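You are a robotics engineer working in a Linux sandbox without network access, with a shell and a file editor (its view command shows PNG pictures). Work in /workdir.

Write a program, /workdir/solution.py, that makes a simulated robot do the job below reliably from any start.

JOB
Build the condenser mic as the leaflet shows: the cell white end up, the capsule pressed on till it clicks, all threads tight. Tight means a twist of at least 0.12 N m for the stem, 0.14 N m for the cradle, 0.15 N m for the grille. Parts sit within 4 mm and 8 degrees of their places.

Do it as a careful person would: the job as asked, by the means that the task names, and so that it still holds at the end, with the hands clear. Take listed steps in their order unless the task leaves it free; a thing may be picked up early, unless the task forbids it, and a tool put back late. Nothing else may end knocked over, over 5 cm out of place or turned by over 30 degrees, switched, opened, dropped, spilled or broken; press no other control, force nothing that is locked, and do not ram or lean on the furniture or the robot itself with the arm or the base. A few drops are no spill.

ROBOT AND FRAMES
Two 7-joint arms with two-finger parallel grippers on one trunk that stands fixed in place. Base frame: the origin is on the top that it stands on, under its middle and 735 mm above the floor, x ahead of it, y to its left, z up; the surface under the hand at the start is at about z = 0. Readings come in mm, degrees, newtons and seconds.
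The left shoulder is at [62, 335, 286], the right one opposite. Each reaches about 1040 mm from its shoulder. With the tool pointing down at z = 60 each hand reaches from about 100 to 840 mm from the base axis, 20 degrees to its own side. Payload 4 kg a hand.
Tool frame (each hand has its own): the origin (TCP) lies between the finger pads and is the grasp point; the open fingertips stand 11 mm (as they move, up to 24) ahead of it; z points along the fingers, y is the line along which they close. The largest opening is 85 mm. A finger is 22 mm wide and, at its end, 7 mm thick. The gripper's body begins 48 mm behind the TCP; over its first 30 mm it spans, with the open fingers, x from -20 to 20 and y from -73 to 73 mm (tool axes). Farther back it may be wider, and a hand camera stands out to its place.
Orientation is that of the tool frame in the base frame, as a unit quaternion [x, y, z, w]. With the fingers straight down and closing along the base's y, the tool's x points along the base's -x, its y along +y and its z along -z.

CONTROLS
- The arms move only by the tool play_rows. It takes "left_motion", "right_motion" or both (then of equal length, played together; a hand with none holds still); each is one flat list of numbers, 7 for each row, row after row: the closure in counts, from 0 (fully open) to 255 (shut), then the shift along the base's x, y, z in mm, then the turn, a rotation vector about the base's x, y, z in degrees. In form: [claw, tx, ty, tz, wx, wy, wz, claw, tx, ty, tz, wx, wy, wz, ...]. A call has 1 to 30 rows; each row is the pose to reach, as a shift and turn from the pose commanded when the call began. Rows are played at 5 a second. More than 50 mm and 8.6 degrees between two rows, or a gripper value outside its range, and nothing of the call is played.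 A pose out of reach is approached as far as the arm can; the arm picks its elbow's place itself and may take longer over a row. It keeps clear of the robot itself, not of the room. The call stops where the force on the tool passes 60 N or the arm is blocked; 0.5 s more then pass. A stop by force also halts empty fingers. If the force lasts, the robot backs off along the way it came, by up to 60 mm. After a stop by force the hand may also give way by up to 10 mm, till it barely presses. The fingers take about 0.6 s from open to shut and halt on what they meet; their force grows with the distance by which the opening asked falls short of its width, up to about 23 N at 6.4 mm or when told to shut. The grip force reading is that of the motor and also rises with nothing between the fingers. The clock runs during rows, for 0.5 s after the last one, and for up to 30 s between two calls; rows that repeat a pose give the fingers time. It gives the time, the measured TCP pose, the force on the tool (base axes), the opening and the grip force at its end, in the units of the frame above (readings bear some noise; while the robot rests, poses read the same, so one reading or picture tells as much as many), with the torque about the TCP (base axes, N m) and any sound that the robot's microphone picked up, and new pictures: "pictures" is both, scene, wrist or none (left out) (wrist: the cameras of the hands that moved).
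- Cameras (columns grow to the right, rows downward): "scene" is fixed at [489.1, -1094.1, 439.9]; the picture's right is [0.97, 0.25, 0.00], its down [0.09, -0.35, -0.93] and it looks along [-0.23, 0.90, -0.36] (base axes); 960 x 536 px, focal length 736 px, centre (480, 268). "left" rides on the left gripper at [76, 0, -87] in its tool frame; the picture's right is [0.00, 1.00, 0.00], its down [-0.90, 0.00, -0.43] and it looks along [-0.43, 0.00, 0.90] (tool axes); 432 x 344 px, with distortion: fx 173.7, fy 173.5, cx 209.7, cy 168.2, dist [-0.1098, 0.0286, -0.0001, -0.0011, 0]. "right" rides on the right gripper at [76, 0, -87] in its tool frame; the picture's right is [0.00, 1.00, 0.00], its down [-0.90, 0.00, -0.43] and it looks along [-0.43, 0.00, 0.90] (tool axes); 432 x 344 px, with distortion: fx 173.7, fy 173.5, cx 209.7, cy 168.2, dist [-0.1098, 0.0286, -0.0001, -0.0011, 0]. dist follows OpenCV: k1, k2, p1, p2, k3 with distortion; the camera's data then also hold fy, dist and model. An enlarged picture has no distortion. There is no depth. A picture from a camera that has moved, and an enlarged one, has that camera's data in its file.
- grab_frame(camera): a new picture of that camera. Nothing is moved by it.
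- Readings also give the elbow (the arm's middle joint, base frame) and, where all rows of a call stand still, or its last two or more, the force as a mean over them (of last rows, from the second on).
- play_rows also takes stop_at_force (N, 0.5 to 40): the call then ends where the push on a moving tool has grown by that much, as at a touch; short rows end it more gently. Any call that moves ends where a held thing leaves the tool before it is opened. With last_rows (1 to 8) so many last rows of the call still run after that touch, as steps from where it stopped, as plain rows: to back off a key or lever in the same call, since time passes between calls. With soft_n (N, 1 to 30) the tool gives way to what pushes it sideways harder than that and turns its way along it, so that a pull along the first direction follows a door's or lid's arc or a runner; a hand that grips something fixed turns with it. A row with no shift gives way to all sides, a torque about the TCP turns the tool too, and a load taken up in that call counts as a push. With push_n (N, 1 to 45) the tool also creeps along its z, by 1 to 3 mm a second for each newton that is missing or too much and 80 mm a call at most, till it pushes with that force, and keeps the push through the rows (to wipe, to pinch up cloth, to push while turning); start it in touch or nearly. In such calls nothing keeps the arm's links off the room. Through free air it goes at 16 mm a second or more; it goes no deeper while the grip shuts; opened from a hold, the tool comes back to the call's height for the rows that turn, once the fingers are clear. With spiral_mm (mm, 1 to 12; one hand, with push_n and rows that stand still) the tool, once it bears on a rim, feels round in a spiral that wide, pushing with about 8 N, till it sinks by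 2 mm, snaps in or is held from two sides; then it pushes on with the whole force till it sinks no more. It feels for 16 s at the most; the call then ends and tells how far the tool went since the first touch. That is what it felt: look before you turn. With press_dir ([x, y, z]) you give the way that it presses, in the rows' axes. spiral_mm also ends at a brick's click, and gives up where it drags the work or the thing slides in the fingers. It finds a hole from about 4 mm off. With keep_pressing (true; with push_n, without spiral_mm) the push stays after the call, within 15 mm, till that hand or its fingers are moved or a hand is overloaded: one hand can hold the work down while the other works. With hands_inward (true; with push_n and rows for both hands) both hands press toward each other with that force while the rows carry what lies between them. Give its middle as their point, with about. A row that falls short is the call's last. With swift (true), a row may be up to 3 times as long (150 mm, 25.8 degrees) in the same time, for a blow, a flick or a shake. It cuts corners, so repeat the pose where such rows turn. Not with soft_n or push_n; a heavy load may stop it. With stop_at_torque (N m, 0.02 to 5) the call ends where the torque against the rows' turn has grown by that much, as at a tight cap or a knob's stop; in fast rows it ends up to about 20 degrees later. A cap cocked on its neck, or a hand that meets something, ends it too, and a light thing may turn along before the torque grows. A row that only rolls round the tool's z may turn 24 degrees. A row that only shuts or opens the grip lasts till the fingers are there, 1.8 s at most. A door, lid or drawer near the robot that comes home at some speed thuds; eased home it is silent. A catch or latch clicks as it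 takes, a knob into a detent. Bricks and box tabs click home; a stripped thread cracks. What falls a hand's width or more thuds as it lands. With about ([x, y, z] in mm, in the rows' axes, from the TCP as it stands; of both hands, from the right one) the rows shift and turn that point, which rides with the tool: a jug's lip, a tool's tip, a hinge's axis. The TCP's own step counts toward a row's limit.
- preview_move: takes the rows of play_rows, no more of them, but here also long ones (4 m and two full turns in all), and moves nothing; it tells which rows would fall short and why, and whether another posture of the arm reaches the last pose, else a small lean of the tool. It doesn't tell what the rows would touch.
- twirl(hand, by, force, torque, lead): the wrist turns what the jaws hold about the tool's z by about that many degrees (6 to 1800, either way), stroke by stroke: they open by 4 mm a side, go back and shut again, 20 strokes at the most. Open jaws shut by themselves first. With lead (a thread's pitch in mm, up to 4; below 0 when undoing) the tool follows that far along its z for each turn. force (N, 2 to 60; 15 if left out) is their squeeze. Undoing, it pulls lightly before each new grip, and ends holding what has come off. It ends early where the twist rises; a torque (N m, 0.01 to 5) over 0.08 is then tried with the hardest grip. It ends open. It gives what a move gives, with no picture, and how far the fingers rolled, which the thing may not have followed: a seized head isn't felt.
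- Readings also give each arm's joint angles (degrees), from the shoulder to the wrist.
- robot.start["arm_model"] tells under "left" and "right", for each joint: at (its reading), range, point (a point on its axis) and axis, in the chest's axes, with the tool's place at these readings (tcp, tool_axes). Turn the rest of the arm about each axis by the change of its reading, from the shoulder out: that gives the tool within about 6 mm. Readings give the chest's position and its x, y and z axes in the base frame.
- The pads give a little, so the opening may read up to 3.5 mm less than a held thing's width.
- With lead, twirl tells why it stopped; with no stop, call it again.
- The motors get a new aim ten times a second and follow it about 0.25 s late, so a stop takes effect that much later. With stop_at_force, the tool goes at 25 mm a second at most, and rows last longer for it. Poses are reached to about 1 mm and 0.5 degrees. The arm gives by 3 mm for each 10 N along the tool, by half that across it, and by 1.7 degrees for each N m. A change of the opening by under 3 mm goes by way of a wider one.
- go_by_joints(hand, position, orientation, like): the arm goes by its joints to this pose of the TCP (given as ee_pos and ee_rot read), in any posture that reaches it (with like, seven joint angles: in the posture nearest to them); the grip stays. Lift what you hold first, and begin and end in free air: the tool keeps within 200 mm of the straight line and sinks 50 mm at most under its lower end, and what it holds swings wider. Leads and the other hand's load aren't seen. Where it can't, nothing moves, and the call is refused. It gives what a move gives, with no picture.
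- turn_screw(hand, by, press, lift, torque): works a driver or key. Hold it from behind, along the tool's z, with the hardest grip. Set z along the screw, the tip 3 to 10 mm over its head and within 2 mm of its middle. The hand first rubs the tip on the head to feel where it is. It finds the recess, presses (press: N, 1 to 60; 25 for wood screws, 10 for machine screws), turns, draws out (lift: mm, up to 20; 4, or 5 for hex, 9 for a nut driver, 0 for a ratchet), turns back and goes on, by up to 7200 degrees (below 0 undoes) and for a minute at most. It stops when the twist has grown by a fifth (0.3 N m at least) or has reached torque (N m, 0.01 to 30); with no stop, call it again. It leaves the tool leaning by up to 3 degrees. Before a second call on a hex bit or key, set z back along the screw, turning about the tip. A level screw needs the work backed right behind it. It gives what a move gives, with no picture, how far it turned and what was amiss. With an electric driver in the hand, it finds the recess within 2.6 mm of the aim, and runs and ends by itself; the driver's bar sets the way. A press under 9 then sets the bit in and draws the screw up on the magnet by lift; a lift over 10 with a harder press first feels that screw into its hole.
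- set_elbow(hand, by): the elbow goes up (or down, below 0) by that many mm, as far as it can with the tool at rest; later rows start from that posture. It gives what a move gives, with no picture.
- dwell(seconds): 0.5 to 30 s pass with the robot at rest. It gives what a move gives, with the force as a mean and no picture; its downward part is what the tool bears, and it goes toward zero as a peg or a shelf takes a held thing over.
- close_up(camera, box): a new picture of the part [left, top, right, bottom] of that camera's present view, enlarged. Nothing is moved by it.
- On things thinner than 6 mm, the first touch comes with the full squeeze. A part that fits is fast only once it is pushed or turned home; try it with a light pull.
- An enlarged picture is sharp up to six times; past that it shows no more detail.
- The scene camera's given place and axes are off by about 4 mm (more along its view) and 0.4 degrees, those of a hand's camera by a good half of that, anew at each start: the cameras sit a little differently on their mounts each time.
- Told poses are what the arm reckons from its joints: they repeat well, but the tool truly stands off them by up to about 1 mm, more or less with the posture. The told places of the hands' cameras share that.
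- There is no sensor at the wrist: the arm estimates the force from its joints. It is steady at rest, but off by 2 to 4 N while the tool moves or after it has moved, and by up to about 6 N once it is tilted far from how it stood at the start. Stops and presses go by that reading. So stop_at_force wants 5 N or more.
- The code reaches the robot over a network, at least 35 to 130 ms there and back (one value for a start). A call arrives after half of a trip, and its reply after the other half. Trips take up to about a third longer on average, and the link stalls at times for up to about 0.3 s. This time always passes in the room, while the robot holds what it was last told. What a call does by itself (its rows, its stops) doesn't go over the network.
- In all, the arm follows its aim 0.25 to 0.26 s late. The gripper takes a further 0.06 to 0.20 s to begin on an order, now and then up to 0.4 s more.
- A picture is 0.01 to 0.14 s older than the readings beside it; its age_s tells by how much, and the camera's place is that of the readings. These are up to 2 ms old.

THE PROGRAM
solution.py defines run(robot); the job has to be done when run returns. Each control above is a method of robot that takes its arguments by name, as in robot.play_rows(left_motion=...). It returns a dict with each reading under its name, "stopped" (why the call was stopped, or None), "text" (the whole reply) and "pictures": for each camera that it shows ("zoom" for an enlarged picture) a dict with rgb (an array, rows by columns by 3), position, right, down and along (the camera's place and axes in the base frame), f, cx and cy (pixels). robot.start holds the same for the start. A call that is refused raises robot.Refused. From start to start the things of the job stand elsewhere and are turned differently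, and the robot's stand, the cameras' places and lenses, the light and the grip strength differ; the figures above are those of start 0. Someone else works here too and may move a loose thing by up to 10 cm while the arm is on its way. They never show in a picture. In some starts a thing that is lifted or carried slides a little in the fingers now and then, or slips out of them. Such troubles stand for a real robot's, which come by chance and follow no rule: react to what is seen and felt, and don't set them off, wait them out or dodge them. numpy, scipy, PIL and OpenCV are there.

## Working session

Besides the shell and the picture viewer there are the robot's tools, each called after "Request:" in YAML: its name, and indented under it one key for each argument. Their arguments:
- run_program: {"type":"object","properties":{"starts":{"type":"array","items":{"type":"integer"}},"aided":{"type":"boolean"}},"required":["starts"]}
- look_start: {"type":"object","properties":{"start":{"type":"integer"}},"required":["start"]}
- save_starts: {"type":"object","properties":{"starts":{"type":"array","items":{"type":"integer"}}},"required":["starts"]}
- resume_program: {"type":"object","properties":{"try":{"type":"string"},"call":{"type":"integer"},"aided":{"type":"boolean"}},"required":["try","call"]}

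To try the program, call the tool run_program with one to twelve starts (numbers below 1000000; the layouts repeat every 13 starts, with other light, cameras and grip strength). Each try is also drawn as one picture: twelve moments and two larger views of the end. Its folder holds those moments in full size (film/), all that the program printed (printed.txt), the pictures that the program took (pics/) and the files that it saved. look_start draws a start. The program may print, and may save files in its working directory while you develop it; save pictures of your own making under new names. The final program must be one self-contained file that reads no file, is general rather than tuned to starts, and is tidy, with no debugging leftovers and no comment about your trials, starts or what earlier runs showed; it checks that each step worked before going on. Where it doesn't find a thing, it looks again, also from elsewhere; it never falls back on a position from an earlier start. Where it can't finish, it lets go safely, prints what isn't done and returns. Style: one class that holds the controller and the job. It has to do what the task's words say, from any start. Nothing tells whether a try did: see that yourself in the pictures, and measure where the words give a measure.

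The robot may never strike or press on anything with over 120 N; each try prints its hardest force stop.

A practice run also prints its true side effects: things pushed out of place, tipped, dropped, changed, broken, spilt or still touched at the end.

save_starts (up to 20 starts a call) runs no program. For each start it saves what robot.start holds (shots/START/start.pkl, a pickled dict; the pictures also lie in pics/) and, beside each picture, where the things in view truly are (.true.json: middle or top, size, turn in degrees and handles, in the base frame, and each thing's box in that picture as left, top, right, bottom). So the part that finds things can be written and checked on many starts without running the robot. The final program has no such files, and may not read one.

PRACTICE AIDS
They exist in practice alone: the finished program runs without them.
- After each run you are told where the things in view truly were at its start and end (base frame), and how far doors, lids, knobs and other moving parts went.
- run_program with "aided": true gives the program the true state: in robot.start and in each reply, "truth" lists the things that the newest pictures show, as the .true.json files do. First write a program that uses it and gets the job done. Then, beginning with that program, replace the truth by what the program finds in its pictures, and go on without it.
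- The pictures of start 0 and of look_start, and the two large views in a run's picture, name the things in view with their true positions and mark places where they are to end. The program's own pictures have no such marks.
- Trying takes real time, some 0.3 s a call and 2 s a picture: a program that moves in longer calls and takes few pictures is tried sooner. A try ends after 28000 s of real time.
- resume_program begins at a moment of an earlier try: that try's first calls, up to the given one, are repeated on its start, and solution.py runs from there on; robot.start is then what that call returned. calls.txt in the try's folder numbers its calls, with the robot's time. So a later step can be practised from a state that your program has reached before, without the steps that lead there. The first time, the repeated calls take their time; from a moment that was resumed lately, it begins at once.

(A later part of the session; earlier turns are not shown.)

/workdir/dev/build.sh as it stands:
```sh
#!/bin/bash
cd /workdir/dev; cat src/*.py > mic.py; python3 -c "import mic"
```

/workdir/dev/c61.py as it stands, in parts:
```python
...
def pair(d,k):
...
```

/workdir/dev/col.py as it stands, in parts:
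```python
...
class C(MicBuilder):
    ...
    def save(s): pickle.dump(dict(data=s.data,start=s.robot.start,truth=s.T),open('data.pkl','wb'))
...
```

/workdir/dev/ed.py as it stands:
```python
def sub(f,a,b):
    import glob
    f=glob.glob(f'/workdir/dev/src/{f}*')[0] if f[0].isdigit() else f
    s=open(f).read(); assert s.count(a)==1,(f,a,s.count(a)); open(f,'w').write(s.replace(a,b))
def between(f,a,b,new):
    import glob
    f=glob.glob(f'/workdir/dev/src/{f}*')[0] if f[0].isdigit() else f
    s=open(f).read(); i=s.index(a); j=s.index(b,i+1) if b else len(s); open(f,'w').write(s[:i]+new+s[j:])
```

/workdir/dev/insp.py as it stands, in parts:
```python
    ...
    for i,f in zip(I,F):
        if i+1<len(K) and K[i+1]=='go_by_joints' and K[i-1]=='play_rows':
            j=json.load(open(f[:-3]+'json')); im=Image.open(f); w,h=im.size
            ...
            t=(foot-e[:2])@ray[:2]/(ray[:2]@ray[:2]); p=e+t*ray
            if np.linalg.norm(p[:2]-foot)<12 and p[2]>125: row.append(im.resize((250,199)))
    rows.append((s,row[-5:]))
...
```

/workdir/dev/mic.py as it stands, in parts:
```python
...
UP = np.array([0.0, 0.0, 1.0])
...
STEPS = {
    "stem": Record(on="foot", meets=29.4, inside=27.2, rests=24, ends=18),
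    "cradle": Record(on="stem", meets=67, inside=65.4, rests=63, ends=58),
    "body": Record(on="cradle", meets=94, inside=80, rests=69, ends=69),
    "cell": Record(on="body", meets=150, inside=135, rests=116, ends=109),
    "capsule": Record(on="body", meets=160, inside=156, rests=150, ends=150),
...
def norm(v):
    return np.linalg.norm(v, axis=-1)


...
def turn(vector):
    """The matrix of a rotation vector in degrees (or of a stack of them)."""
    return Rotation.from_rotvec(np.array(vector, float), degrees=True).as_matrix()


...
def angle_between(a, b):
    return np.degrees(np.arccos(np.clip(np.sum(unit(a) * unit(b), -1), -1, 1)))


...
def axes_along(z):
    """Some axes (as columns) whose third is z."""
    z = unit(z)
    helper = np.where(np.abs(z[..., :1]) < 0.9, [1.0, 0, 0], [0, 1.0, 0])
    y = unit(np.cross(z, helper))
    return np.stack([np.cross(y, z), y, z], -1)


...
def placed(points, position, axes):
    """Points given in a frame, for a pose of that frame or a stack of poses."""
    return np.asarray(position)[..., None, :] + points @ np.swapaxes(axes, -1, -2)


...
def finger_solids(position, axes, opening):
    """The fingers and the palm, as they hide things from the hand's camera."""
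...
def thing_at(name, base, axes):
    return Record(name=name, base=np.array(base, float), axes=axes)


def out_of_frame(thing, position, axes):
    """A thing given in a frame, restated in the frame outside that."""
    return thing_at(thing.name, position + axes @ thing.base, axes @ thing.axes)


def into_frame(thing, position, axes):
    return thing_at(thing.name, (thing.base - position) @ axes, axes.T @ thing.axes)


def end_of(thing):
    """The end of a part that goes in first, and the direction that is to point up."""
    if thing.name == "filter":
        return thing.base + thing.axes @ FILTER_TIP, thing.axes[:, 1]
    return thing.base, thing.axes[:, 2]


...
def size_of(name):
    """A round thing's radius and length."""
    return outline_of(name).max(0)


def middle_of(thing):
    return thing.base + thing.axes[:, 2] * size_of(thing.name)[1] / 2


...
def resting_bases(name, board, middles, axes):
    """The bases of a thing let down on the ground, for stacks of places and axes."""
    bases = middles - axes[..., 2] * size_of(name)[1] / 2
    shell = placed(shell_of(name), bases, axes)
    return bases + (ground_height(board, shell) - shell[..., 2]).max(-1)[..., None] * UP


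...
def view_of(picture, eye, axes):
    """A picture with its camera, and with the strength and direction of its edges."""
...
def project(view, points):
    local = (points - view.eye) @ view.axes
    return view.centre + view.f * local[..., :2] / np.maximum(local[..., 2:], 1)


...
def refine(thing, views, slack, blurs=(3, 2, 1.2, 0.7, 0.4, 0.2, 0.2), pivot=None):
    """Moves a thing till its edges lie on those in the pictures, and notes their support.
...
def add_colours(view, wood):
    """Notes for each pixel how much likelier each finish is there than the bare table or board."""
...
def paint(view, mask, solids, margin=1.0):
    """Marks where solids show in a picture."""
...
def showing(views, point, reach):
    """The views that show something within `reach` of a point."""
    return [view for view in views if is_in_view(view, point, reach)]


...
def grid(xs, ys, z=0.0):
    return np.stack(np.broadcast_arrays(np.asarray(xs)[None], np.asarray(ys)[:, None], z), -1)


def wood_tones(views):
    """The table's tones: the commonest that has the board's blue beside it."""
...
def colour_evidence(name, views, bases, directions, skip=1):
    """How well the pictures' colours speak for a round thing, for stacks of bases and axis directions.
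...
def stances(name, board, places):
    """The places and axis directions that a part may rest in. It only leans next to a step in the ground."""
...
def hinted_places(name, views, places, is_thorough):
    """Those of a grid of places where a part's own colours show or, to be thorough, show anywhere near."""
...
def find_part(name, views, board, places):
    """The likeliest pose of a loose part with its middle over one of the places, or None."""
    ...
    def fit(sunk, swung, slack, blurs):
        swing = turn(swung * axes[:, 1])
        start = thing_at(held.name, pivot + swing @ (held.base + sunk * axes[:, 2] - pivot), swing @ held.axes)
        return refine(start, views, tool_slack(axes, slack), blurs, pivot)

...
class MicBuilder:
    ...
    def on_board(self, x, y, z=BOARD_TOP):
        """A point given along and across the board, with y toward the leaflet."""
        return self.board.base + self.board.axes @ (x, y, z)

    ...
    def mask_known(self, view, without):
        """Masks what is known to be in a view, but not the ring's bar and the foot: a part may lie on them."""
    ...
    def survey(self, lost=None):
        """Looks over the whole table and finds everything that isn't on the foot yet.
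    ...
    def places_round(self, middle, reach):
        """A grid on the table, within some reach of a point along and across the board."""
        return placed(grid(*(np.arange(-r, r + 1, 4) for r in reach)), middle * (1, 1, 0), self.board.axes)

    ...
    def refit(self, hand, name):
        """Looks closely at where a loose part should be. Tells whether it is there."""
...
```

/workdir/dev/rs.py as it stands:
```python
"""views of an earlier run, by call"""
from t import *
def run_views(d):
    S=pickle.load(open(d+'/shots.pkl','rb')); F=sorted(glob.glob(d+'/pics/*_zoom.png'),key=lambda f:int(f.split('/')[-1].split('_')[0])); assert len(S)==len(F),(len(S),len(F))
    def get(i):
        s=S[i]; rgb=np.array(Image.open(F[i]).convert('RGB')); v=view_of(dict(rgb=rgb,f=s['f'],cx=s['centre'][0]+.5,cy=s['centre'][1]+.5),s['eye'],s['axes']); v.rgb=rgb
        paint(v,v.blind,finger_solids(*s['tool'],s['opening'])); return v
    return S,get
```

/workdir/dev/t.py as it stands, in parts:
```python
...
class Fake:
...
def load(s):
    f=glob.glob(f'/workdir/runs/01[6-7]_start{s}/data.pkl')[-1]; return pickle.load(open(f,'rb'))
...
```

View /tmp/i61.png

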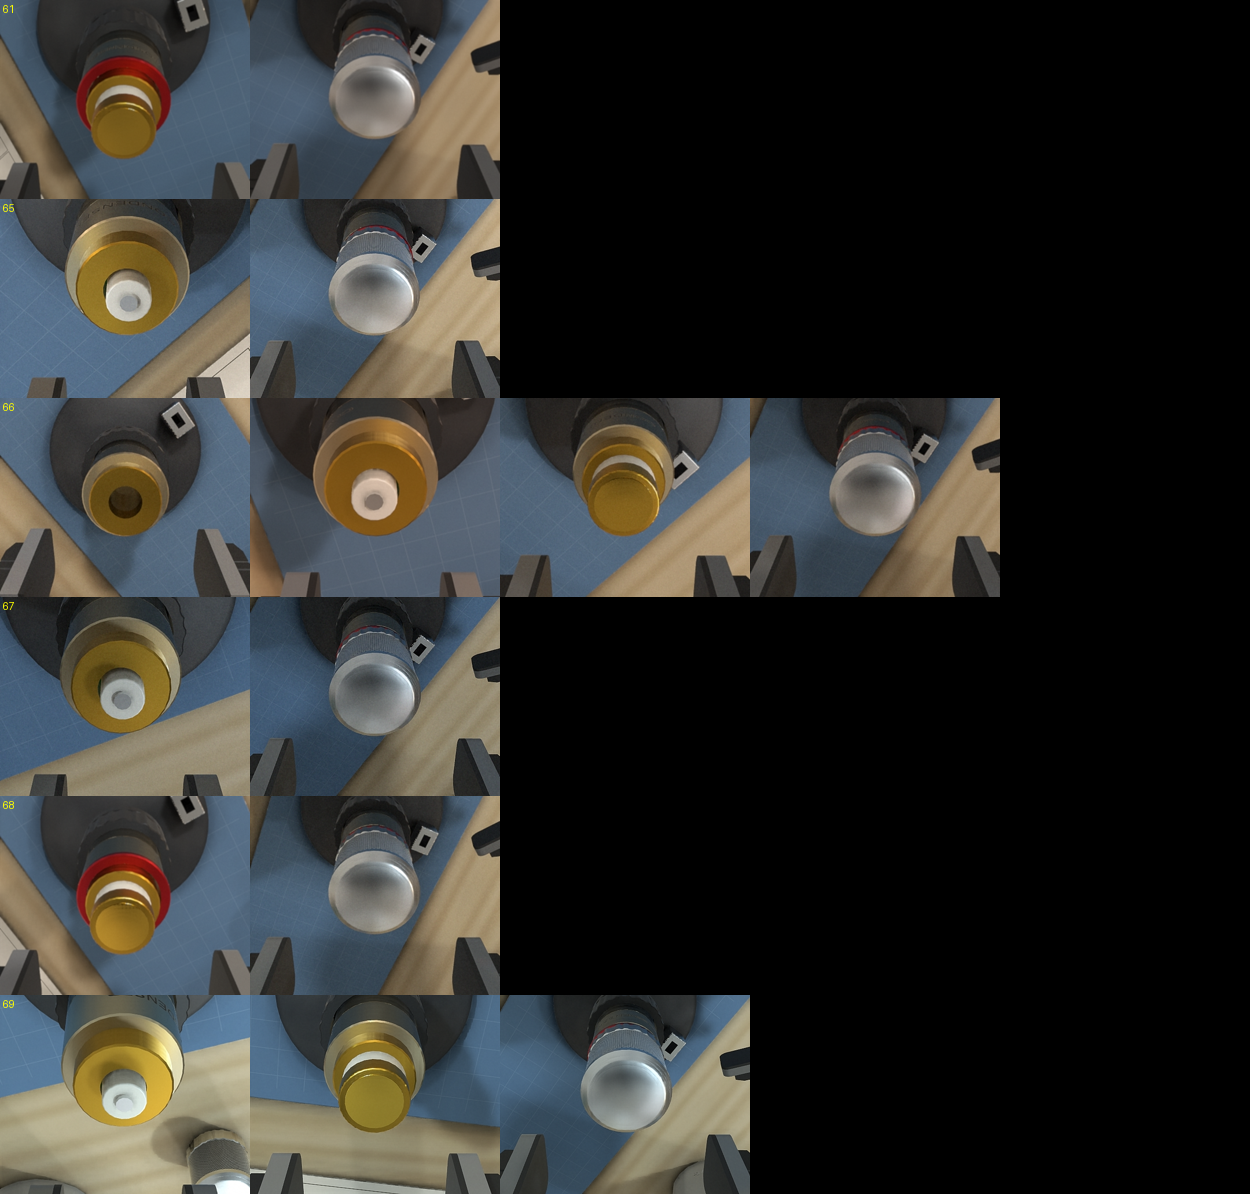

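View /tmp/i71.png

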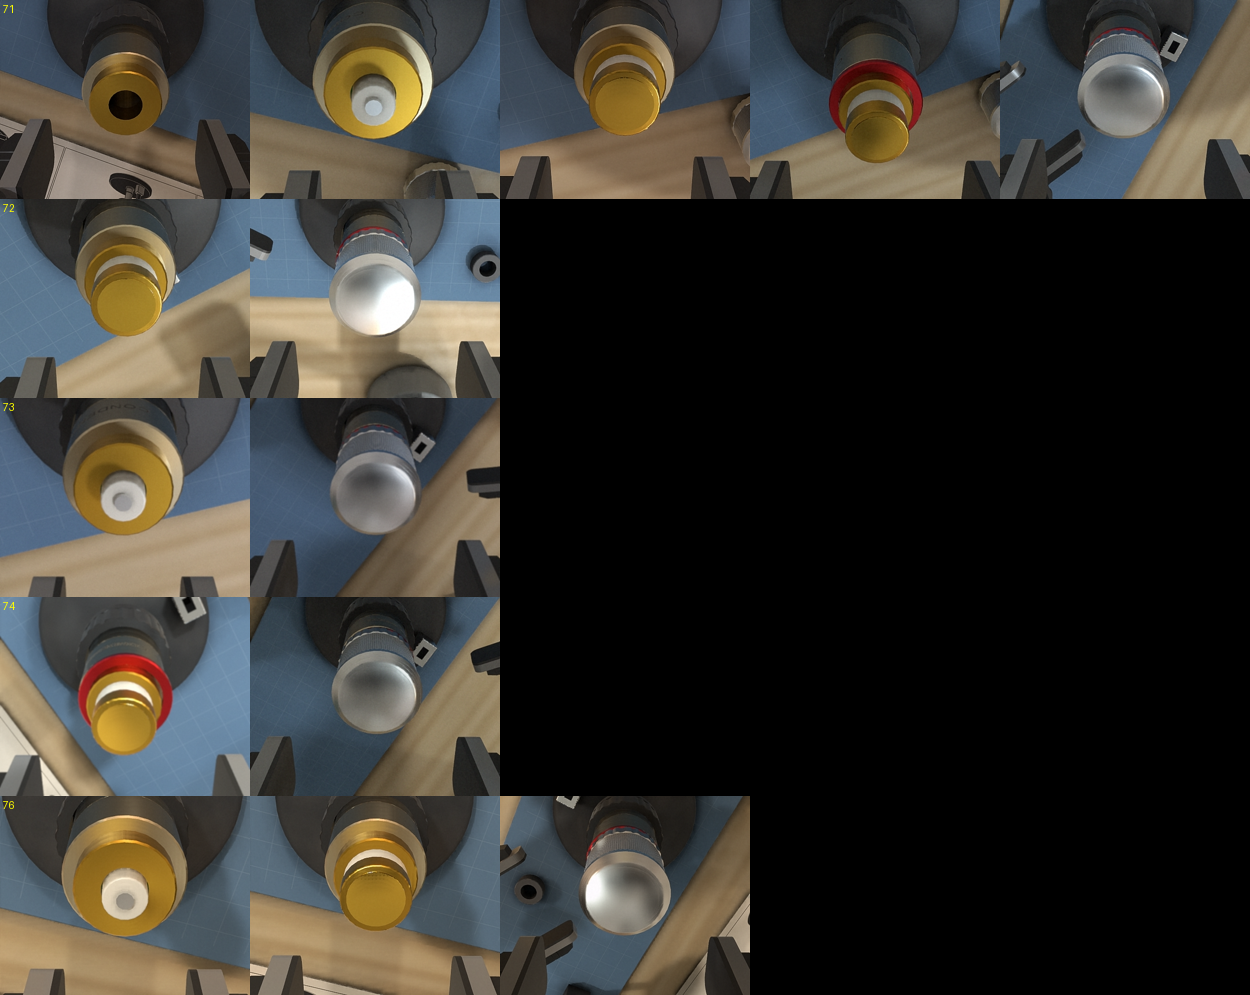

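```bash
cd /workdir/dev; sed -i "s/if i+1<len(K) and K\[i+1\]=='go_by_joints' and K\[i-1\]=='play_rows':/if True:/; s/<12 and p\[2\]>125/<8 and 150<p[2]<172 and j['f']>600/" insp.py; python3 insp.py 030 61 68 72 74
python3 - <<'E'
import json,glob,numpy as np
from PIL import Image,ImageDraw
F=sorted(glob.glob('/workdir/runs/030_start72/pics/*_zoom.png'),key=lambda f:int(f.split('/')[-1].split('_')[0]))[:105]
P=np.array([191,230,34.]); out=[]
for f in F:
    j=json.load(open(f[:-3]+'json')); d=P-j['position']; z=d@j['along']
    if z<30 or j['f']<300: continue
    u=j['cx']+j['f']*(d@j['right'])/z; v=j['cy']+j['f']*(d@j['down'])/z
    if 0<u<432 and 0<v<344:
        im=Image.open(f).crop((int(u-60),int(v-60),int(u+60),int(v+60))).resize((200,200),3); ImageDraw.Draw(im).text((2,2),f.split('/')[-1][:3],fill='yellow'); out.append(im)
W=Image.new('RGB',(1200,200*((len(out)+5)//6)))
for i,im in enumerate(out): W.paste(im,(200*(i%6),200*(i//6)))
W.save('/tmp/s.png')
E
```

```text
(no output)
```

View /tmp/i61.png

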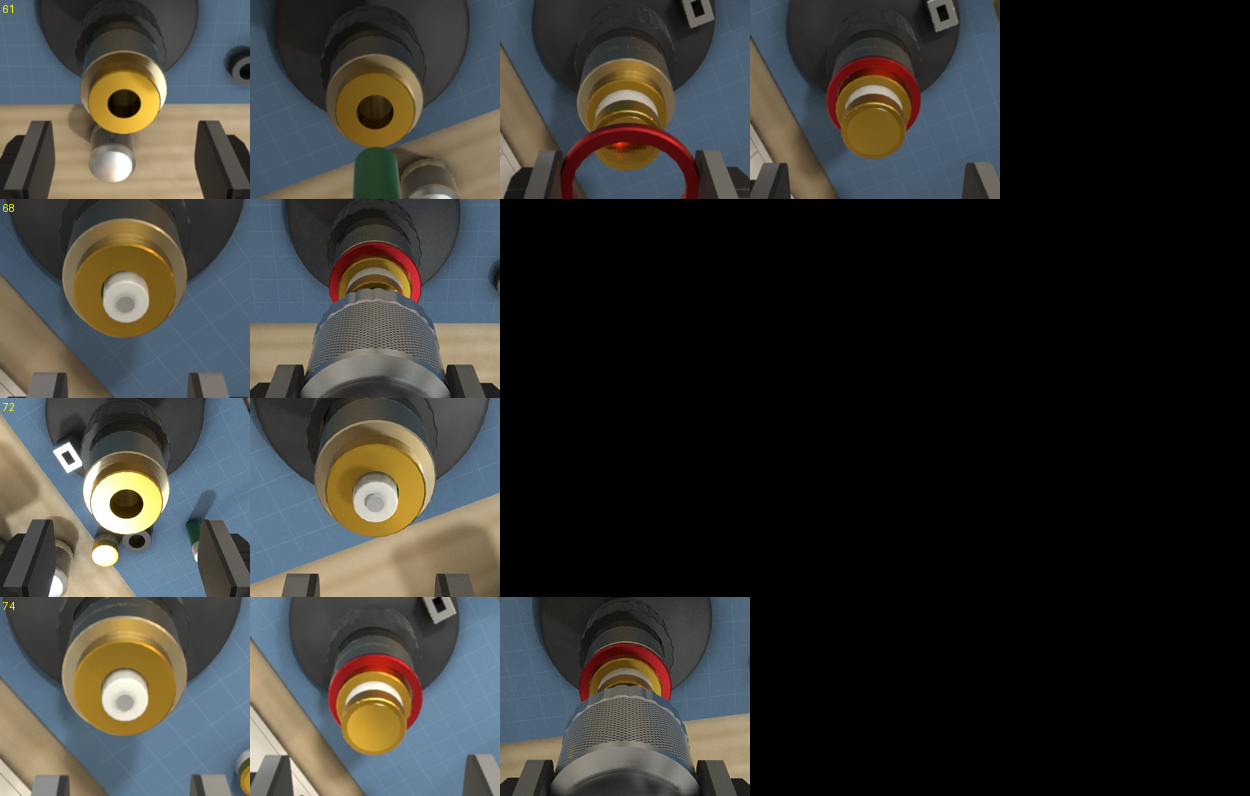

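View /tmp/s.png

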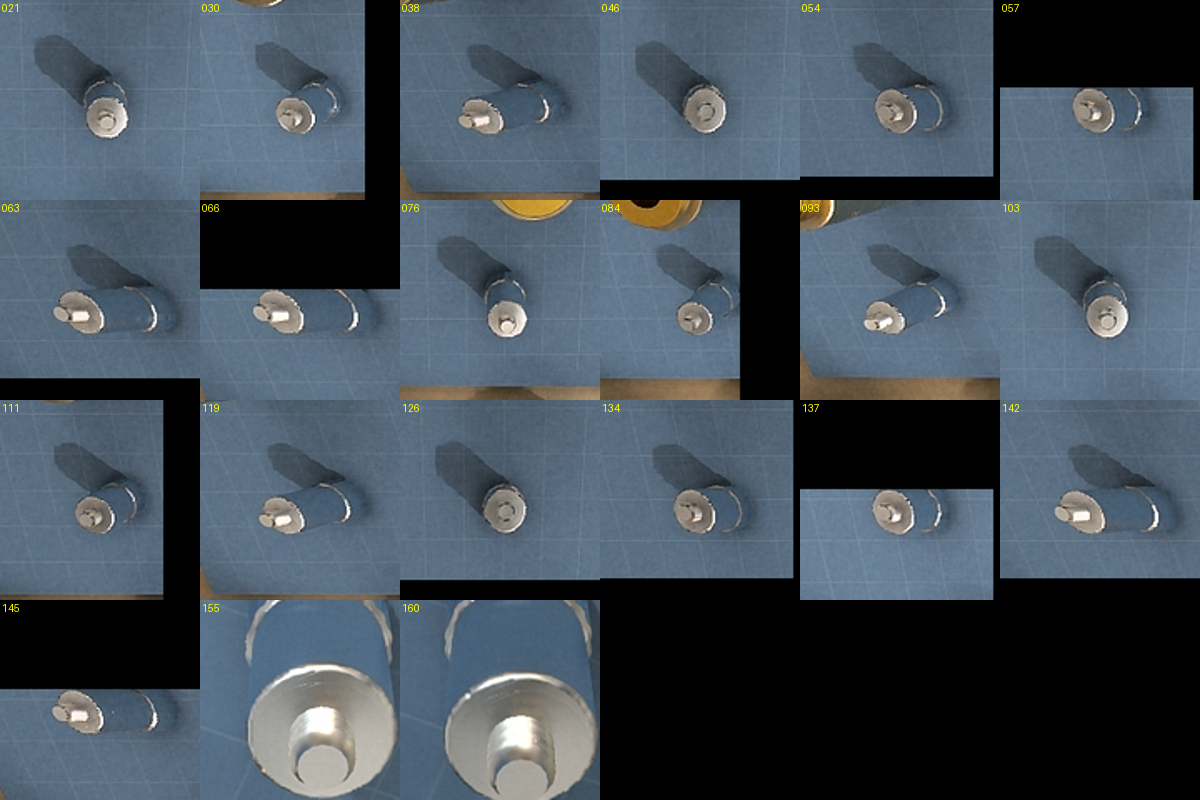

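```bash
cd /workdir/dev; sed -n 792,832p mic.py; sed -n 75,93p mic.py; cat > s72.py <<'E'
from t import *
import c61
d='/workdir/runs/030_start72'
F=sorted(glob.glob(d+'/pics/*_zoom.png'),key=lambda f:int(f.split('/')[-1].split('_')[0]))
V,pos,axes=c61.pair(d,0)
g=max((refine(thing_at("fingers",pos+axes@by,axes),V,(3,3,3,.25,.25,.25),(3,2,1.2,.7,.4,.2,.1,.1),pivot=V[0].eye) for by in itertools.product((0,-4,4),repeat=3)),key=lambda g:g.support)
cam=into_frame(thing_at('c',V[0].eye,V[0].axes),g.base,g.axes); nom=into_frame(thing_at('c',V[0].eye,V[0].axes),pos,axes)
def get(f):
    j=json.load(open(f[:-3]+'json')); j['rgb']=np.array(Image.open(f).convert('RGB')); A=np.array([j['right'],j['down'],j['along']]).T
    ta=A@nom.axes.T; tp=np.array(j['position'])-ta@nom.base; c=out_of_frame(cam,tp,ta)
    v=view_of(j,c.base,c.axes); paint(v,v.blind,finger_solids(tp,ta,85)); v.rgb=j['rgb']; return v
A=[get(f) for f in F[6:100]]; wide=[v for v in A if v.f<200][0]; A=[v for v in A if 300<v.f<600][:90]
wood=wood_tones(A[:6]+[wide])
board=thing_at('board',np.array([225,50,0.]),turn(-90*UP)); board.foot=None
for v in A: add_colours(v,wood)
places=placed(grid(np.arange(-60,61,4),np.arange(-60,61,4)),np.array([185,230,0.]),board.axes)
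true=thing_at('stem',np.array([191,230,9.]),np.eye(3))
if __name__=='__main__':
  for k in range(5):
    W=showing(A[18*k:18*k+18],true.base,100); o=[]
    for th in (False,True):
        P=hinted_places('stem',A[18*k:18*k+18],places,th); f=find_part('stem',W,board,P)
        o.append(f"{len(P)} nearest {norm(P-true.base*[1,1,0]).min() if len(P) else -1:.0f} "+(f"{middle_of(f)} tilt {angle_between(end_of(f)[1],UP):.0f} s{f.support:.2f} sc{f.score:.0f}" if f else 'None'))
    t=refine(true,W,(2,2,0,0,0,0)); print(k,o,f'true s{t.support:.2f}',t.base)
E
export OMP_NUM_THREADS=1 OPENBLAS_NUM_THREADS=1; timeout 200 python3 s72.py
```

```text
def hinted_places(name, views, places, is_thorough):
    """Those of a grid of places where a part's own colours show or, to be thorough, show anywhere near."""
    (radius, length), spacing = size_of(name), norm(places[0, 1] - places[0, 0])
    finishes = set(skin_of(name)[3]) - {"brass", "bore"}
    heights = np.arange(5, length + 15, 12)[:, None, None] * UP
    hints = np.max([np.sum(seen_as(views, places + height, finishes) > 0.3, 0) for height in heights], 0)
    if is_thorough:
        near = ndimage.maximum_filter(ndimage.binary_opening(hints), int((length + 20) / spacing))
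        return places[::2, ::2][near[::2, ::2]]
    reach = int(max(radius, length / 3) / spacing) | 1
    return places[ndimage.uniform_filter(np.float64(hints > (len(views) > 8)), reach + 2) > 0.1]


def find_part(name, views, board, places):
    """The likeliest pose of a loose part with its middle over one of the places, or None."""
    radius, length = size_of(name)
    middles, directions = stances(name, board, places)
    if not len(middles):
        return None
    bases, rough = np.zeros_like(middles), np.zeros(len(middles))
    for some in np.array_split(np.arange(len(middles)), len(middles) // 2000 + 1):
        bases[some] = resting_bases(name, board, middles[some], axes_along(directions[some]))
        rough[some] = colour_evidence(name, views, bases[some], directions[some], skip=7)
    likeliest = np.argsort(-rough)[:4000]
    middles, directions, bases = middles[likeliest], directions[likeliest], bases[likeliest]
    evidence, fits = colour_evidence(name, views, bases, directions), []
    evidence *= np.where(np.abs(directions[:, 2]) > 0.999, 1.25, 1)
    top, tried = evidence.max(), np.zeros(len(middles))
    while len(fits) < 10 and evidence.max() > max(0.35 * top, 40):
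        i = evidence.argmax()
        near = showing(views, middles[i], length + radius)
        fits.append(settle_on_edges(thing_at(name, bases[i], axes_along(directions[i])), near))
        alike = (angle_between(directions, directions[i]) < 25) & (
            (np.abs(directions[:, 2]) > 0.999) == (abs(directions[i, 2]) > 0.999))
        apart = norm(middles - middles[i])
        tried += apart < 30
        evidence[alike & (apart < 10) | (tried > 4)] = 0
    return levelled(max(fits, key=lambda fit: fit.score), board) if fits else None


FINISHES = {
    "wood": ((-0.1, 0, 0), (0.35, 0.035, 0.05)),
    "blue": ((-0.4, -0.33, 0.39), (0.35, 0.045, 0.045)),
    "paper": ((0.2, -0.07, 0.14), (0.3, 0.025, 0.03)),
    "white": ((0.1, -0.09, 0.16), (0.35, 0.05, 0.06)),
    "steel": ((0.1, -0.12, 0.21), (0.4, 0.05, 0.06)),
    "brass": ((-0.1, -0.03, 0.0), (0.5, 0.06, 0.14)),
    "gold": ((-0.25, 0.07, -0.62), (0.45, 0.1, 0.25)),
    "green": ((-0.8, -0.55, -0.1), (0.35, 0.2, 0.18)),
    "red": ((-0.5, 0.9, 0.33), (0.45, 0.3, 0.1)),
    "dark": ((-1.4, -0.12, 0.21), (0.45, 0.06, 0.09)),
    "bore": ((-1.6, 0, -0.1), (0.5, 0.2, 0.4)),
}
MIRRORS = ("steel", "brass", "gold")
ODDS_SCALE = 50  # log odds are kept as small whole numbers
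LOOSE = ("cradle", "body", "grille", "cell", "capsule", "ring", "stem")  # the plainest to see first
LEAFLET_LEAN = 29.4
BOARD_HALF = np.array([280.0, 90.0])
BOARD_TOP = 9.0
0 ['340 nearest 2 [189.84 229.25  34.96] tilt 0 s0.54 sc3852', '162 nearest 4 [189.83 229.3   34.93] tilt 0 s0.54 sc3847'] true s0.49 [189.58 229.68   9.  ]
1 ['390 nearest 2 [190.02 229.41  34.67] tilt 0 s0.56 sc6548', '152 nearest 4 [190.01 229.44  34.65] tilt 0 s0.56 sc6526'] true s0.52 [190.   229.89   9.  ]
2 ['317 nearest 2 [189.83 229.25  34.92] tilt 0 s0.54 sc3951', '175 nearest 4 [189.82 229.27  34.91] tilt 0 s0.54 sc3948'] true s0.50 [189.41 229.7    9.  ]
3 ['372 nearest 2 [189.65 229.36  34.8 ] tilt 0 s0.54 sc3913', '208 nearest 4 [189.62 229.43  34.76] tilt 0 s0.54 sc3865'] true s0.50 [189.4  229.84   9.  ]
4 ['409 nearest 2 [190.01 229.36  34.73] tilt 0 s0.58 sc6736', '152 nearest 4 [190.   229.37  34.73] tilt 0 s0.58 sc6736'] true s0.54 [189.96 229.74   9.  ]
```

```bash
cd /workdir/dev; cat > s73.py <<'E'
from s72 import *
from s72 import A
class Re(MicBuilder):
    def note(s,g,*a):
        ok=super().note(g,*a)
        if g: print('   ',g.name,ok,middle_of(g).round(),f'tilt {angle_between(end_of(g)[1],UP):.0f} s{g.support:.2f} sc{getattr(g,"score",0):.0f}',flush=True)
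        return ok
    def view_from_above(s,x,y):
        W=[A.pop(0) for _ in range(6)]
        for v in W: s.mask_known(v,STEPS)
        return W
m=Re(Fake(7)); m.board=board; m.hand='left'
for k in range(int(sys.argv[1])):
    print('survey',k); m.survey()
    if k==0: print('heaps',[(h.centre.round(),h.half.round()) for h in m.heaps][:12])
E
export OMP_NUM_THREADS=1 OPENBLAS_NUM_THREADS=1; timeout 200 python3 s73.py 2; sed -n 752,781p mic.py
```

```text
survey 0
    foot True [224.  50.  24.] tilt 0 s0.46 sc0
    ring True [ 178. -197.   19.] tilt 0 s0.62 sc0
    filter True [ 269. -171.  163.] tilt 0 s0.58 sc0
    cradle True [ 89. 207.  20.] tilt 0 s0.75 sc18363
    body True [267. 220.  51.] tilt 0 s0.72 sc18390
    grille True [ 82. -46.  25.] tilt 0 s0.49 sc8685
    cell True [226. -79.  36.] tilt 0 s0.72 sc4615
    capsule True [141. -57.  20.] tilt 0 s0.53 sc3566
    stem False [187.  19.  33.] tilt 90 s0.10 sc1277
    stem False [201.  11.  33.] tilt 90 s0.06 sc1111
heaps [(array([384., 501.,  58.]), array([72., 72., 58.])), (array([ 380., -363.,   56.]), array([70., 70., 56.])), (array([ 392., -391.,   51.]), array([64., 64., 51.])), (array([400., 465.,  45.]), array([56., 56., 45.])), (array([ 400., -423.,   43.]), array([54., 54., 43.])), (array([408., 437.,  38.]), array([48., 48., 38.])), (array([ 348., -323.,   34.]), array([43., 43., 34.])), (array([ 420., -455.,   29.]), array([36., 36., 29.])), (array([428., 553.,  21.]), array([27., 27., 21.])), (array([440., 397.,  13.]), array([16., 16., 13.]))]
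survey 1
    ring True [ 179. -197.   19.] tilt 0 s0.65 sc0
    filter True [ 270. -172.  163.] tilt 0 s0.53 sc0
    cradle True [ 89. 207.  20.] tilt 0 s0.73 sc0
    body True [267. 220.  51.] tilt 0 s0.64 sc0
    grille True [ 82. -46.  25.] tilt 0 s0.52 sc0
    cell True [226. -79.  36.] tilt 0 s0.72 sc0
    capsule True [142. -57.  20.] tilt 0 s0.56 sc0
    ring True [ 179. -197.   19.] tilt 0 s0.65 sc0
    filter True [ 270. -172.  163.] tilt 0 s0.53 sc0
    stem False [185.  18.  32.] tilt 84 s0.11 sc1871
    stem False [185.  22.  34.] tilt 97 s0.13 sc1859
                                   0, view.known.shape[1 - i] - 1).astype(int) for i in (0, 1))
            inside = (np.minimum(column, row) > 0) & (column + 1 < view.known.shape[1]) & (row + 1 < len(view.known))
            patches = view.odds[row, column, skin.finishes] * (inside - inside * view.known[row, column])
            # Metal that mirrors the table looks like the table.
            shows_table = skin.is_mirror & (axes[these, 2] @ skin.mirrored.T < 0.25)
            evidence[shown[these]] += np.where(shows_table, np.maximum(patches, 0) / 2, patches) @ skin.areas
    return evidence / ODDS_SCALE


def stances(name, board, places):
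    """The places and axis directions that a part may rest in. It only leans next to a step in the ground."""
    anywhere = [UP, -UP, *ring_of(24), *unit(ring_of(16) + 0.3 * UP), *unit(ring_of(16) - 0.3 * UP)]
    leaning = [side * turn(lean * way) @ UP for side in (1, -1) for lean in (14, 27) for way in ring_of(4)]
    around = ground_height(board, places[:, None] + (size_of(name)[0] + 4) * ring_of(24))
    kinds = (places, anywhere), (places[around.max(1) > ground_height(board, places)], leaning)
    return (np.vstack([np.repeat(where, len(ways), 0) for where, ways in kinds]),
            np.vstack([np.tile(ways, (len(where), 1)) for where, ways in kinds]) @ board.axes.T)


def settle_on_edges(guess, views):
    """Fits a part as it stands on flat ground, or freely where it lies or leans, and scores it."""
    is_standing = abs(guess.axes[2, 2]) > 0.999
    slack = (5, 5, 0.5, 0, 0, 0) if is_standing else (5, 5, 2, 8, 8, 8)
    fitted = refine(guess, views, slack, (3, 2, 1.2, 0.7, 0.4))
    colours = colour_evidence(guess.name, views, fitted.base[None], fitted.axes[None, :, 2])[0]
    fitted.score = (colours + 8 * fitted.evidence) * (1 if fitted.axes[2, 2] > 0.99999 else 0.92)
    return fitted


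def levelled(part, board):
```

```bash
cd /workdir/dev; cat > s74.py <<'E'
import sys; sys.argv=['x','0']
from s73 import *
W=A[:18]
m.survey()
for v in W: m.mask_known(v,())
pickle.dump((W,m.board,m.places_round(m.on_board(0,-10,0),(380,250))),open('/tmp/w72.pkl','wb'))
ims=[]
for v in showing(W,true.base,10):
    im=(v.rgb*(1-.6*v.known[...,None]*[0,1,1])).astype(np.uint8); cv2.circle(im,tuple(project(v,true.base+25*UP).astype(int)),40,(255,255,0)); ims.append(im)
Image.fromarray(np.hstack(ims[:4])).save('/tmp/a.png')
E
cat > s75.py <<'E'
from t import *
W,board,places=pickle.load(open('/tmp/w72.pkl','rb')); T=np.array([190,230,0.])
for th in (False,True):
    P=hinted_places('stem',W,places,th); print(len(P),norm(P-T).min())
    mid,d=stances('stem',board,P); b=resting_bases('stem',board,mid,axes_along(d))
    r=np.concatenate([colour_evidence('stem',W,b[i:i+2000],d[i:i+2000],skip=7) for i in range(0,len(b),2000)])
    near=(norm(mid-T)<6)&(d[:,2]>.999); print('n',len(r),'true rough',r[near].max(),'rank',np.sum(r>r[near].max()),'top',r.max(),'full true',colour_evidence('stem',W,b[near],d[near]).max())
    k=np.argsort(-r)[:4000]; e=colour_evidence('stem',W,b[k],d[k]); print(' top full',e.max(),mid[k][e.argmax()],'n above true',np.sum(e>1.25*colour_evidence('stem',W,b[near],d[near]).max()))
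E
export OMP_NUM_THREADS=1 OPENBLAS_NUM_THREADS=1; timeout 200 python3 s74.py >/dev/null; python3 s75.py; sed -n 734,752p mic.py
```

```text
1184 2.0492866141348425
n 77088 true rough 146.11356081558245 rank 5284 top 695.1169690740734 full true 1030.4260610241372
 top full 3026.820880068297 [223.93   9.12   0.  ] n above true 3346
1048 2.334085314347211
n 63040 true rough 146.11356081558245 rank 4936 top 712.1682057804633 full true 1030.4260610241372
 top full 3061.822579304452 [251.92  21.13   0.  ] n above true 3077

def colour_evidence(name, views, bases, directions, skip=1):
    """How well the pictures' colours speak for a round thing, for stacks of bases and axis directions.

    With `skip`, only one in so many patches of its surface is looked at.
    """
    evidence, middles = np.zeros(len(bases)), bases + directions * size_of(name)[1] / 2
    for view in views:
        shown = np.flatnonzero(is_in_view(view, middles, norm(size_of(name))))
        along, toward = directions[shown], unit(view.eye - middles[shown])
        slants = np.round(angle_between(along, toward) / 10) * 10
        side = unit(np.cross(along, toward) + 1e-6)
        axes = np.stack([np.cross(side, along), side, along], -1)
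        for slant in set(slants):
            skin, these = skin_seen(name, slant, skip), slants == slant
            local = np.float32(view.axes.T @ axes[these]) @ np.float32(skin.points.T)
            local += np.float32((bases[shown[these]] - view.eye) @ view.axes)[..., None]
            column, row = (np.clip(float(view.f) * local[:, i] / local[:, 2] + float(view.centre[i] + 0.5),
                                   0, view.known.shape[1 - i] - 1).astype(int) for i in (0, 1))
```

View /tmp/a.png

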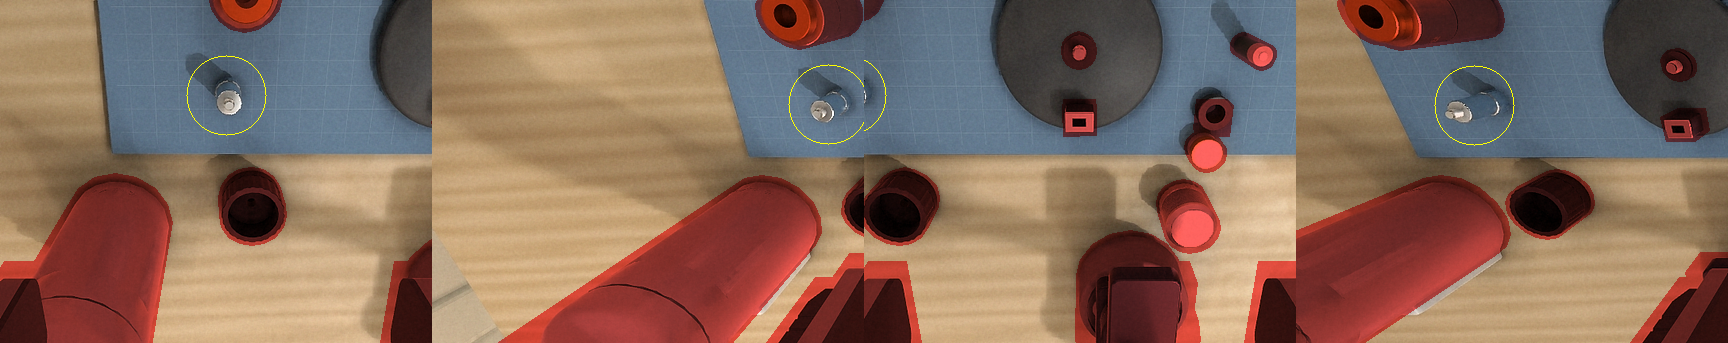

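```bash
cd /workdir/dev; grep -n '"foot":' mic.py; grep -n "^def size_of" -A5 mic.py; python3 - <<'E'
from ed import *
between('60','        """Seeks a part round a place. Tells whether it was found."""','    def refit(self',
'''        """Seeks a part round a place. Tells whether it was found.

        The foot's grey top can pass for steel, so places there are ranked apart lest they crowd out the rest.
        """
        views = showing(views, middle, norm(reach) + 50)
        if not views:
            return False
        places = hinted_places(name, views, self.places_round(middle, reach), is_thorough)
        by_foot = norm((places - self.things["foot"].base)[:, :2]) < size_of("foot")[0] + 15
        fits = [find_part(name, views, self.board, places[these]) for these in (by_foot, ~by_foot)]
        return self.note(max(filter(None, fits), key=lambda fit: fit.score, default=None))

''')
E
./build.sh; diff solution_030.py mic.py; export OMP_NUM_THREADS=1 OPENBLAS_NUM_THREADS=1; python3 -c "
from t import *; print(size_of('foot'))"; cat > s76.py <<'E'
import sys; sys.argv=['x','0']
from s73 import *
for k in range(5):
    m.things.pop('stem',None); print('survey',k); m.survey()
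E
(timeout 280 python3 s76.py | grep -E "stem|survey|False" > o1.txt 2>&1; timeout 200 python3 sv.py 024_start3 024_start4 024_start6 024_start11 024_start26 >> o1.txt 2>&1 ) & timeout 400 python3 sv.py 024_start33 024_start34 023_start2 023_start5 023_start12 022_start7 022_start9 021_start1 020_start10 > o2.txt 2>&1; wait; cat o1.txt o2.txt
```

```text
53:    "foot": [(0, 0, "dark"), (64.3, 0, "dark"), (64.3, 11.2, "dark"), (61, 14, "dark"),
58:    "foot": [((0, -49.4, 26), (10.6, 8.4, 13.3)), ((0, -49.4, 39.4), (5.15, 3.15, 0.01))],
1538:        if name == "foot":
366:def size_of(name):
367-    """A round thing's radius and length."""
368-    return outline_of(name).max(0)
369-
370-
371-def middle_of(thing):
1451,1453c1451,1461
<         """Seeks a part round a place. Tells whether it was found."""
<         views, places = showing(views, middle, norm(reach) + 50), self.places_round(middle, reach)
<         return self.note(views and find_part(name, views, self.board, hinted_places(name, views, places, is_thorough)))
---
>         """Seeks a part round a place. Tells whether it was found.
> 
>         The foot's grey top can pass for steel, so places there are ranked apart lest they crowd out the rest.
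>         """
>         views = showing(views, middle, norm(reach) + 50)
>         if not views:
>             return False
>         places = hinted_places(name, views, self.places_round(middle, reach), is_thorough)
>         by_foot = norm((places - self.things["foot"].base)[:, :2]) < size_of("foot")[0] + 15
>         fits = [find_part(name, views, self.board, places[these]) for these in (by_foot, ~by_foot)]
>         return self.note(max(filter(None, fits), key=lambda fit: fit.score, default=None))
[64.3 29.4]
survey 0
    stem True [190. 229.  35.] tilt 0 s0.54 sc3856
survey 1
    stem True [190. 229.  35.] tilt 0 s0.56 sc6551
survey 2
    stem True [190. 229.  35.] tilt 0 s0.54 sc3953
survey 3
    stem True [190. 229.  35.] tilt 0 s0.54 sc3915
survey 4
    stem True [190. 229.  35.] tilt 0 s0.58 sc6739
024_start3 36s foot 1.9 0/0 s0.52 | filter 1.2 0/0 s0.60 | cradle 2.2 0/0 s0.73 | body 2.2 0/0 s0.68 | grille 1.5 14/14 s0.66 | cell 1.0 0/0 s0.77 | capsule 2.1 0/0 s0.55 | ring 1.4 0/0 s0.70 | stem 2.0 70/71 s0.51
024_start4 31s foot 0.9 0/0 s0.43 | filter 1.1 0/0 s0.55 | cradle 1.3 0/0 s0.54 | body 0.7 0/0 s0.53 | grille 1.2 0/0 s0.38 | cell 1.2 0/0 s0.52 | capsule 1.3 180/180 s0.62 | ring 1.2 0/0 s0.58 | stem 0.7 0/0 s0.35
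024_start6 22s foot 0.7 0/0 s0.45 | filter 0.7 0/0 s0.61 | cradle 0.9 0/0 s0.65 | body 0.7 0/0 s0.63 | grille 0.3 0/0 s0.57 | cell 1.1 0/0 s0.64 | capsule 2.4 27/26 s0.65 | ring 1.0 0/0 s0.61 | stem 0.4 0/0 s0.40
024_start11 21s foot 0.5 0/0 s0.48 | filter 1.2 0/0 s0.60 | cradle 1.0 0/0 s0.68 | body 1.1 0/0 s0.61 | grille 0.9 0/0 s0.64 | cell 0.4 90/90 s0.66 | capsule 2.8 0/0 s0.38 | ring 1.3 0/0 s0.70 | stem 1.3 0/0 s0.54
024_start26 25s foot 1.2 0/0 s0.45 | filter 2.5 0/0 s0.62 | cradle 1.4 0/0 s0.64 | body 0.3 0/0 s0.55 | grille 1.4 90/90 s0.61 | cell 0.9 0/0 s0.57 | capsule 1.7 0/0 s0.34 | ring 1.7 0/0 s0.61 | stem 0.7 0/0 s0.50
263.652
024_start33 39s foot 1.0 0/0 s0.46 | filter 0.9 0/0 s0.56 | cradle 1.5 0/0 s0.63 | body 1.2 0/0 s0.69 | grille 1.9 0/0 s0.48 | cell 1.7 0/0 s0.63 | capsule 2.6 0/0 s0.52 | ring 2.0 0/0 s0.56 | stem 1.6 0/0 s0.48
024_start34 36s foot 1.5 0/0 s0.45 | filter 1.5 0/0 s0.51 | cradle 0.7 0/0 s0.70 | body 0.9 0/0 s0.64 | grille 2.0 0/0 s0.49 | cell 1.1 90/90 s0.66 | capsule 2.4 0/0 s0.58 | ring 2.4 0/0 s0.57 | stem 1.7 0/0 s0.40
023_start2 37s foot 1.6 0/0 s0.43 | filter 0.9 0/0 s0.54 | cradle 1.4 0/0 s0.57 | body 0.9 0/0 s0.57 | grille 1.4 0/0 s0.49 | cell 2.8 0/0 s0.64 | capsule 1.2 0/0 s0.50 | ring 2.1 0/0 s0.58 | stem 1.6 0/0 s0.49
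023_start5 31s foot 1.4 0/0 s0.46 | filter 1.6 0/0 s0.58 | cradle 1.8 19/17 s0.66 | body 1.5 0/0 s0.65 | grille 1.4 0/0 s0.67 | cell 1.2 0/0 s0.62 | capsule 0.5 0/0 s0.51 | ring 1.6 0/0 s0.59 | stem 1.2 0/0 s0.53
023_start12 28s foot 2.0 0/0 s0.50 | filter 1.8 0/0 s0.63 | cradle 1.2 0/0 s0.70 | body 0.9 0/0 s0.66 | grille 1.7 0/0 s0.70 | cell 1.3 0/0 s0.70 | capsule 3.3 0/0 s0.48 BAD [ 3.13  1.09 -0.11] | ring 2.8 0/0 s0.62 | stem 2.8 90/91 s0.45
022_start7 26s foot 1.4 0/0 s0.48 | filter 0.4 0/0 s0.58 | cradle 1.4 0/0 s0.68 | body 1.7 0/0 s0.71 | grille 1.2 0/0 s0.52 | cell 1.0 0/0 s0.71 | capsule 0.4 0/0 s0.50 | ring 0.5 0/0 s0.60 | stem 1.2 0/0 s0.51
022_start9 26s foot 1.1 0/0 s0.48 | filter 0.9 0/0 s0.58 | cradle 1.1 0/0 s0.65 | body 0.8 0/0 s0.65 | grille 0.5 0/0 s0.50 | cell 1.3 0/0 s0.62 | capsule 1.5 0/0 s0.58 | ring 1.5 0/0 s0.63 | stem 1.4 0/0 s0.56
021_start1 24s foot 0.5 0/0 s0.45 | filter 0.2 0/0 s0.54 | cradle 1.7 0/0 s0.64 | body 1.1 0/0 s0.59 | grille 0.8 0/0 s0.51 | cell 1.5 0/0 s0.67 | capsule 1.4 0/0 s0.50 | ring 1.9 0/0 s0.56 | stem 1.1 0/0 s0.52
020_start10 27s foot 2.2 0/0 s0.50 | filter 1.5 0/0 s0.63 | cradle 1.5 0/0 s0.73 | body 2.5 0/0 s0.62 | grille 1.5 0/0 s0.57 | cell 1.4 0/0 s0.73 | capsule 1.1 0/0 s0.51 | ring 2.0 0/0 s0.64 | stem 1.6 0/0 s0.59
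262.852
```

```bash
cd /workdir; cp dev/mic.py solution.py; cp dev/mic.py dev/solution_031.py; awk 'length>120' solution.py | wc -l; grep -n -E "open\(|pickle|truth|/workdir|start [0-9]" solution.py; sed -n 1,22p solution.py; pgrep -f "fake.py|sv.py"
```

```text
0
"""Builds the condenser microphone that the leaflet shows.

One hand does the assembly and finds everything with its own camera: the known shapes of the
parts are fitted to the edges and colours in its pictures. A part that lies, leans or can't be
taken from straight above is first stood up on a free spot. The other hand fetches what the first
can't reach and holds the body while the grille is tightened.

Lengths are in mm, angles in degrees, forces in N, twists in N m.
"""
import functools
import heapq
import itertools
import re
from types import SimpleNamespace as Record

import cv2
import numpy as np
from scipy import ndimage
from scipy.spatial.transform import Rotation

HANDS = ("left", "right")
OTHER = {"left": "right", "right": "left"}
```

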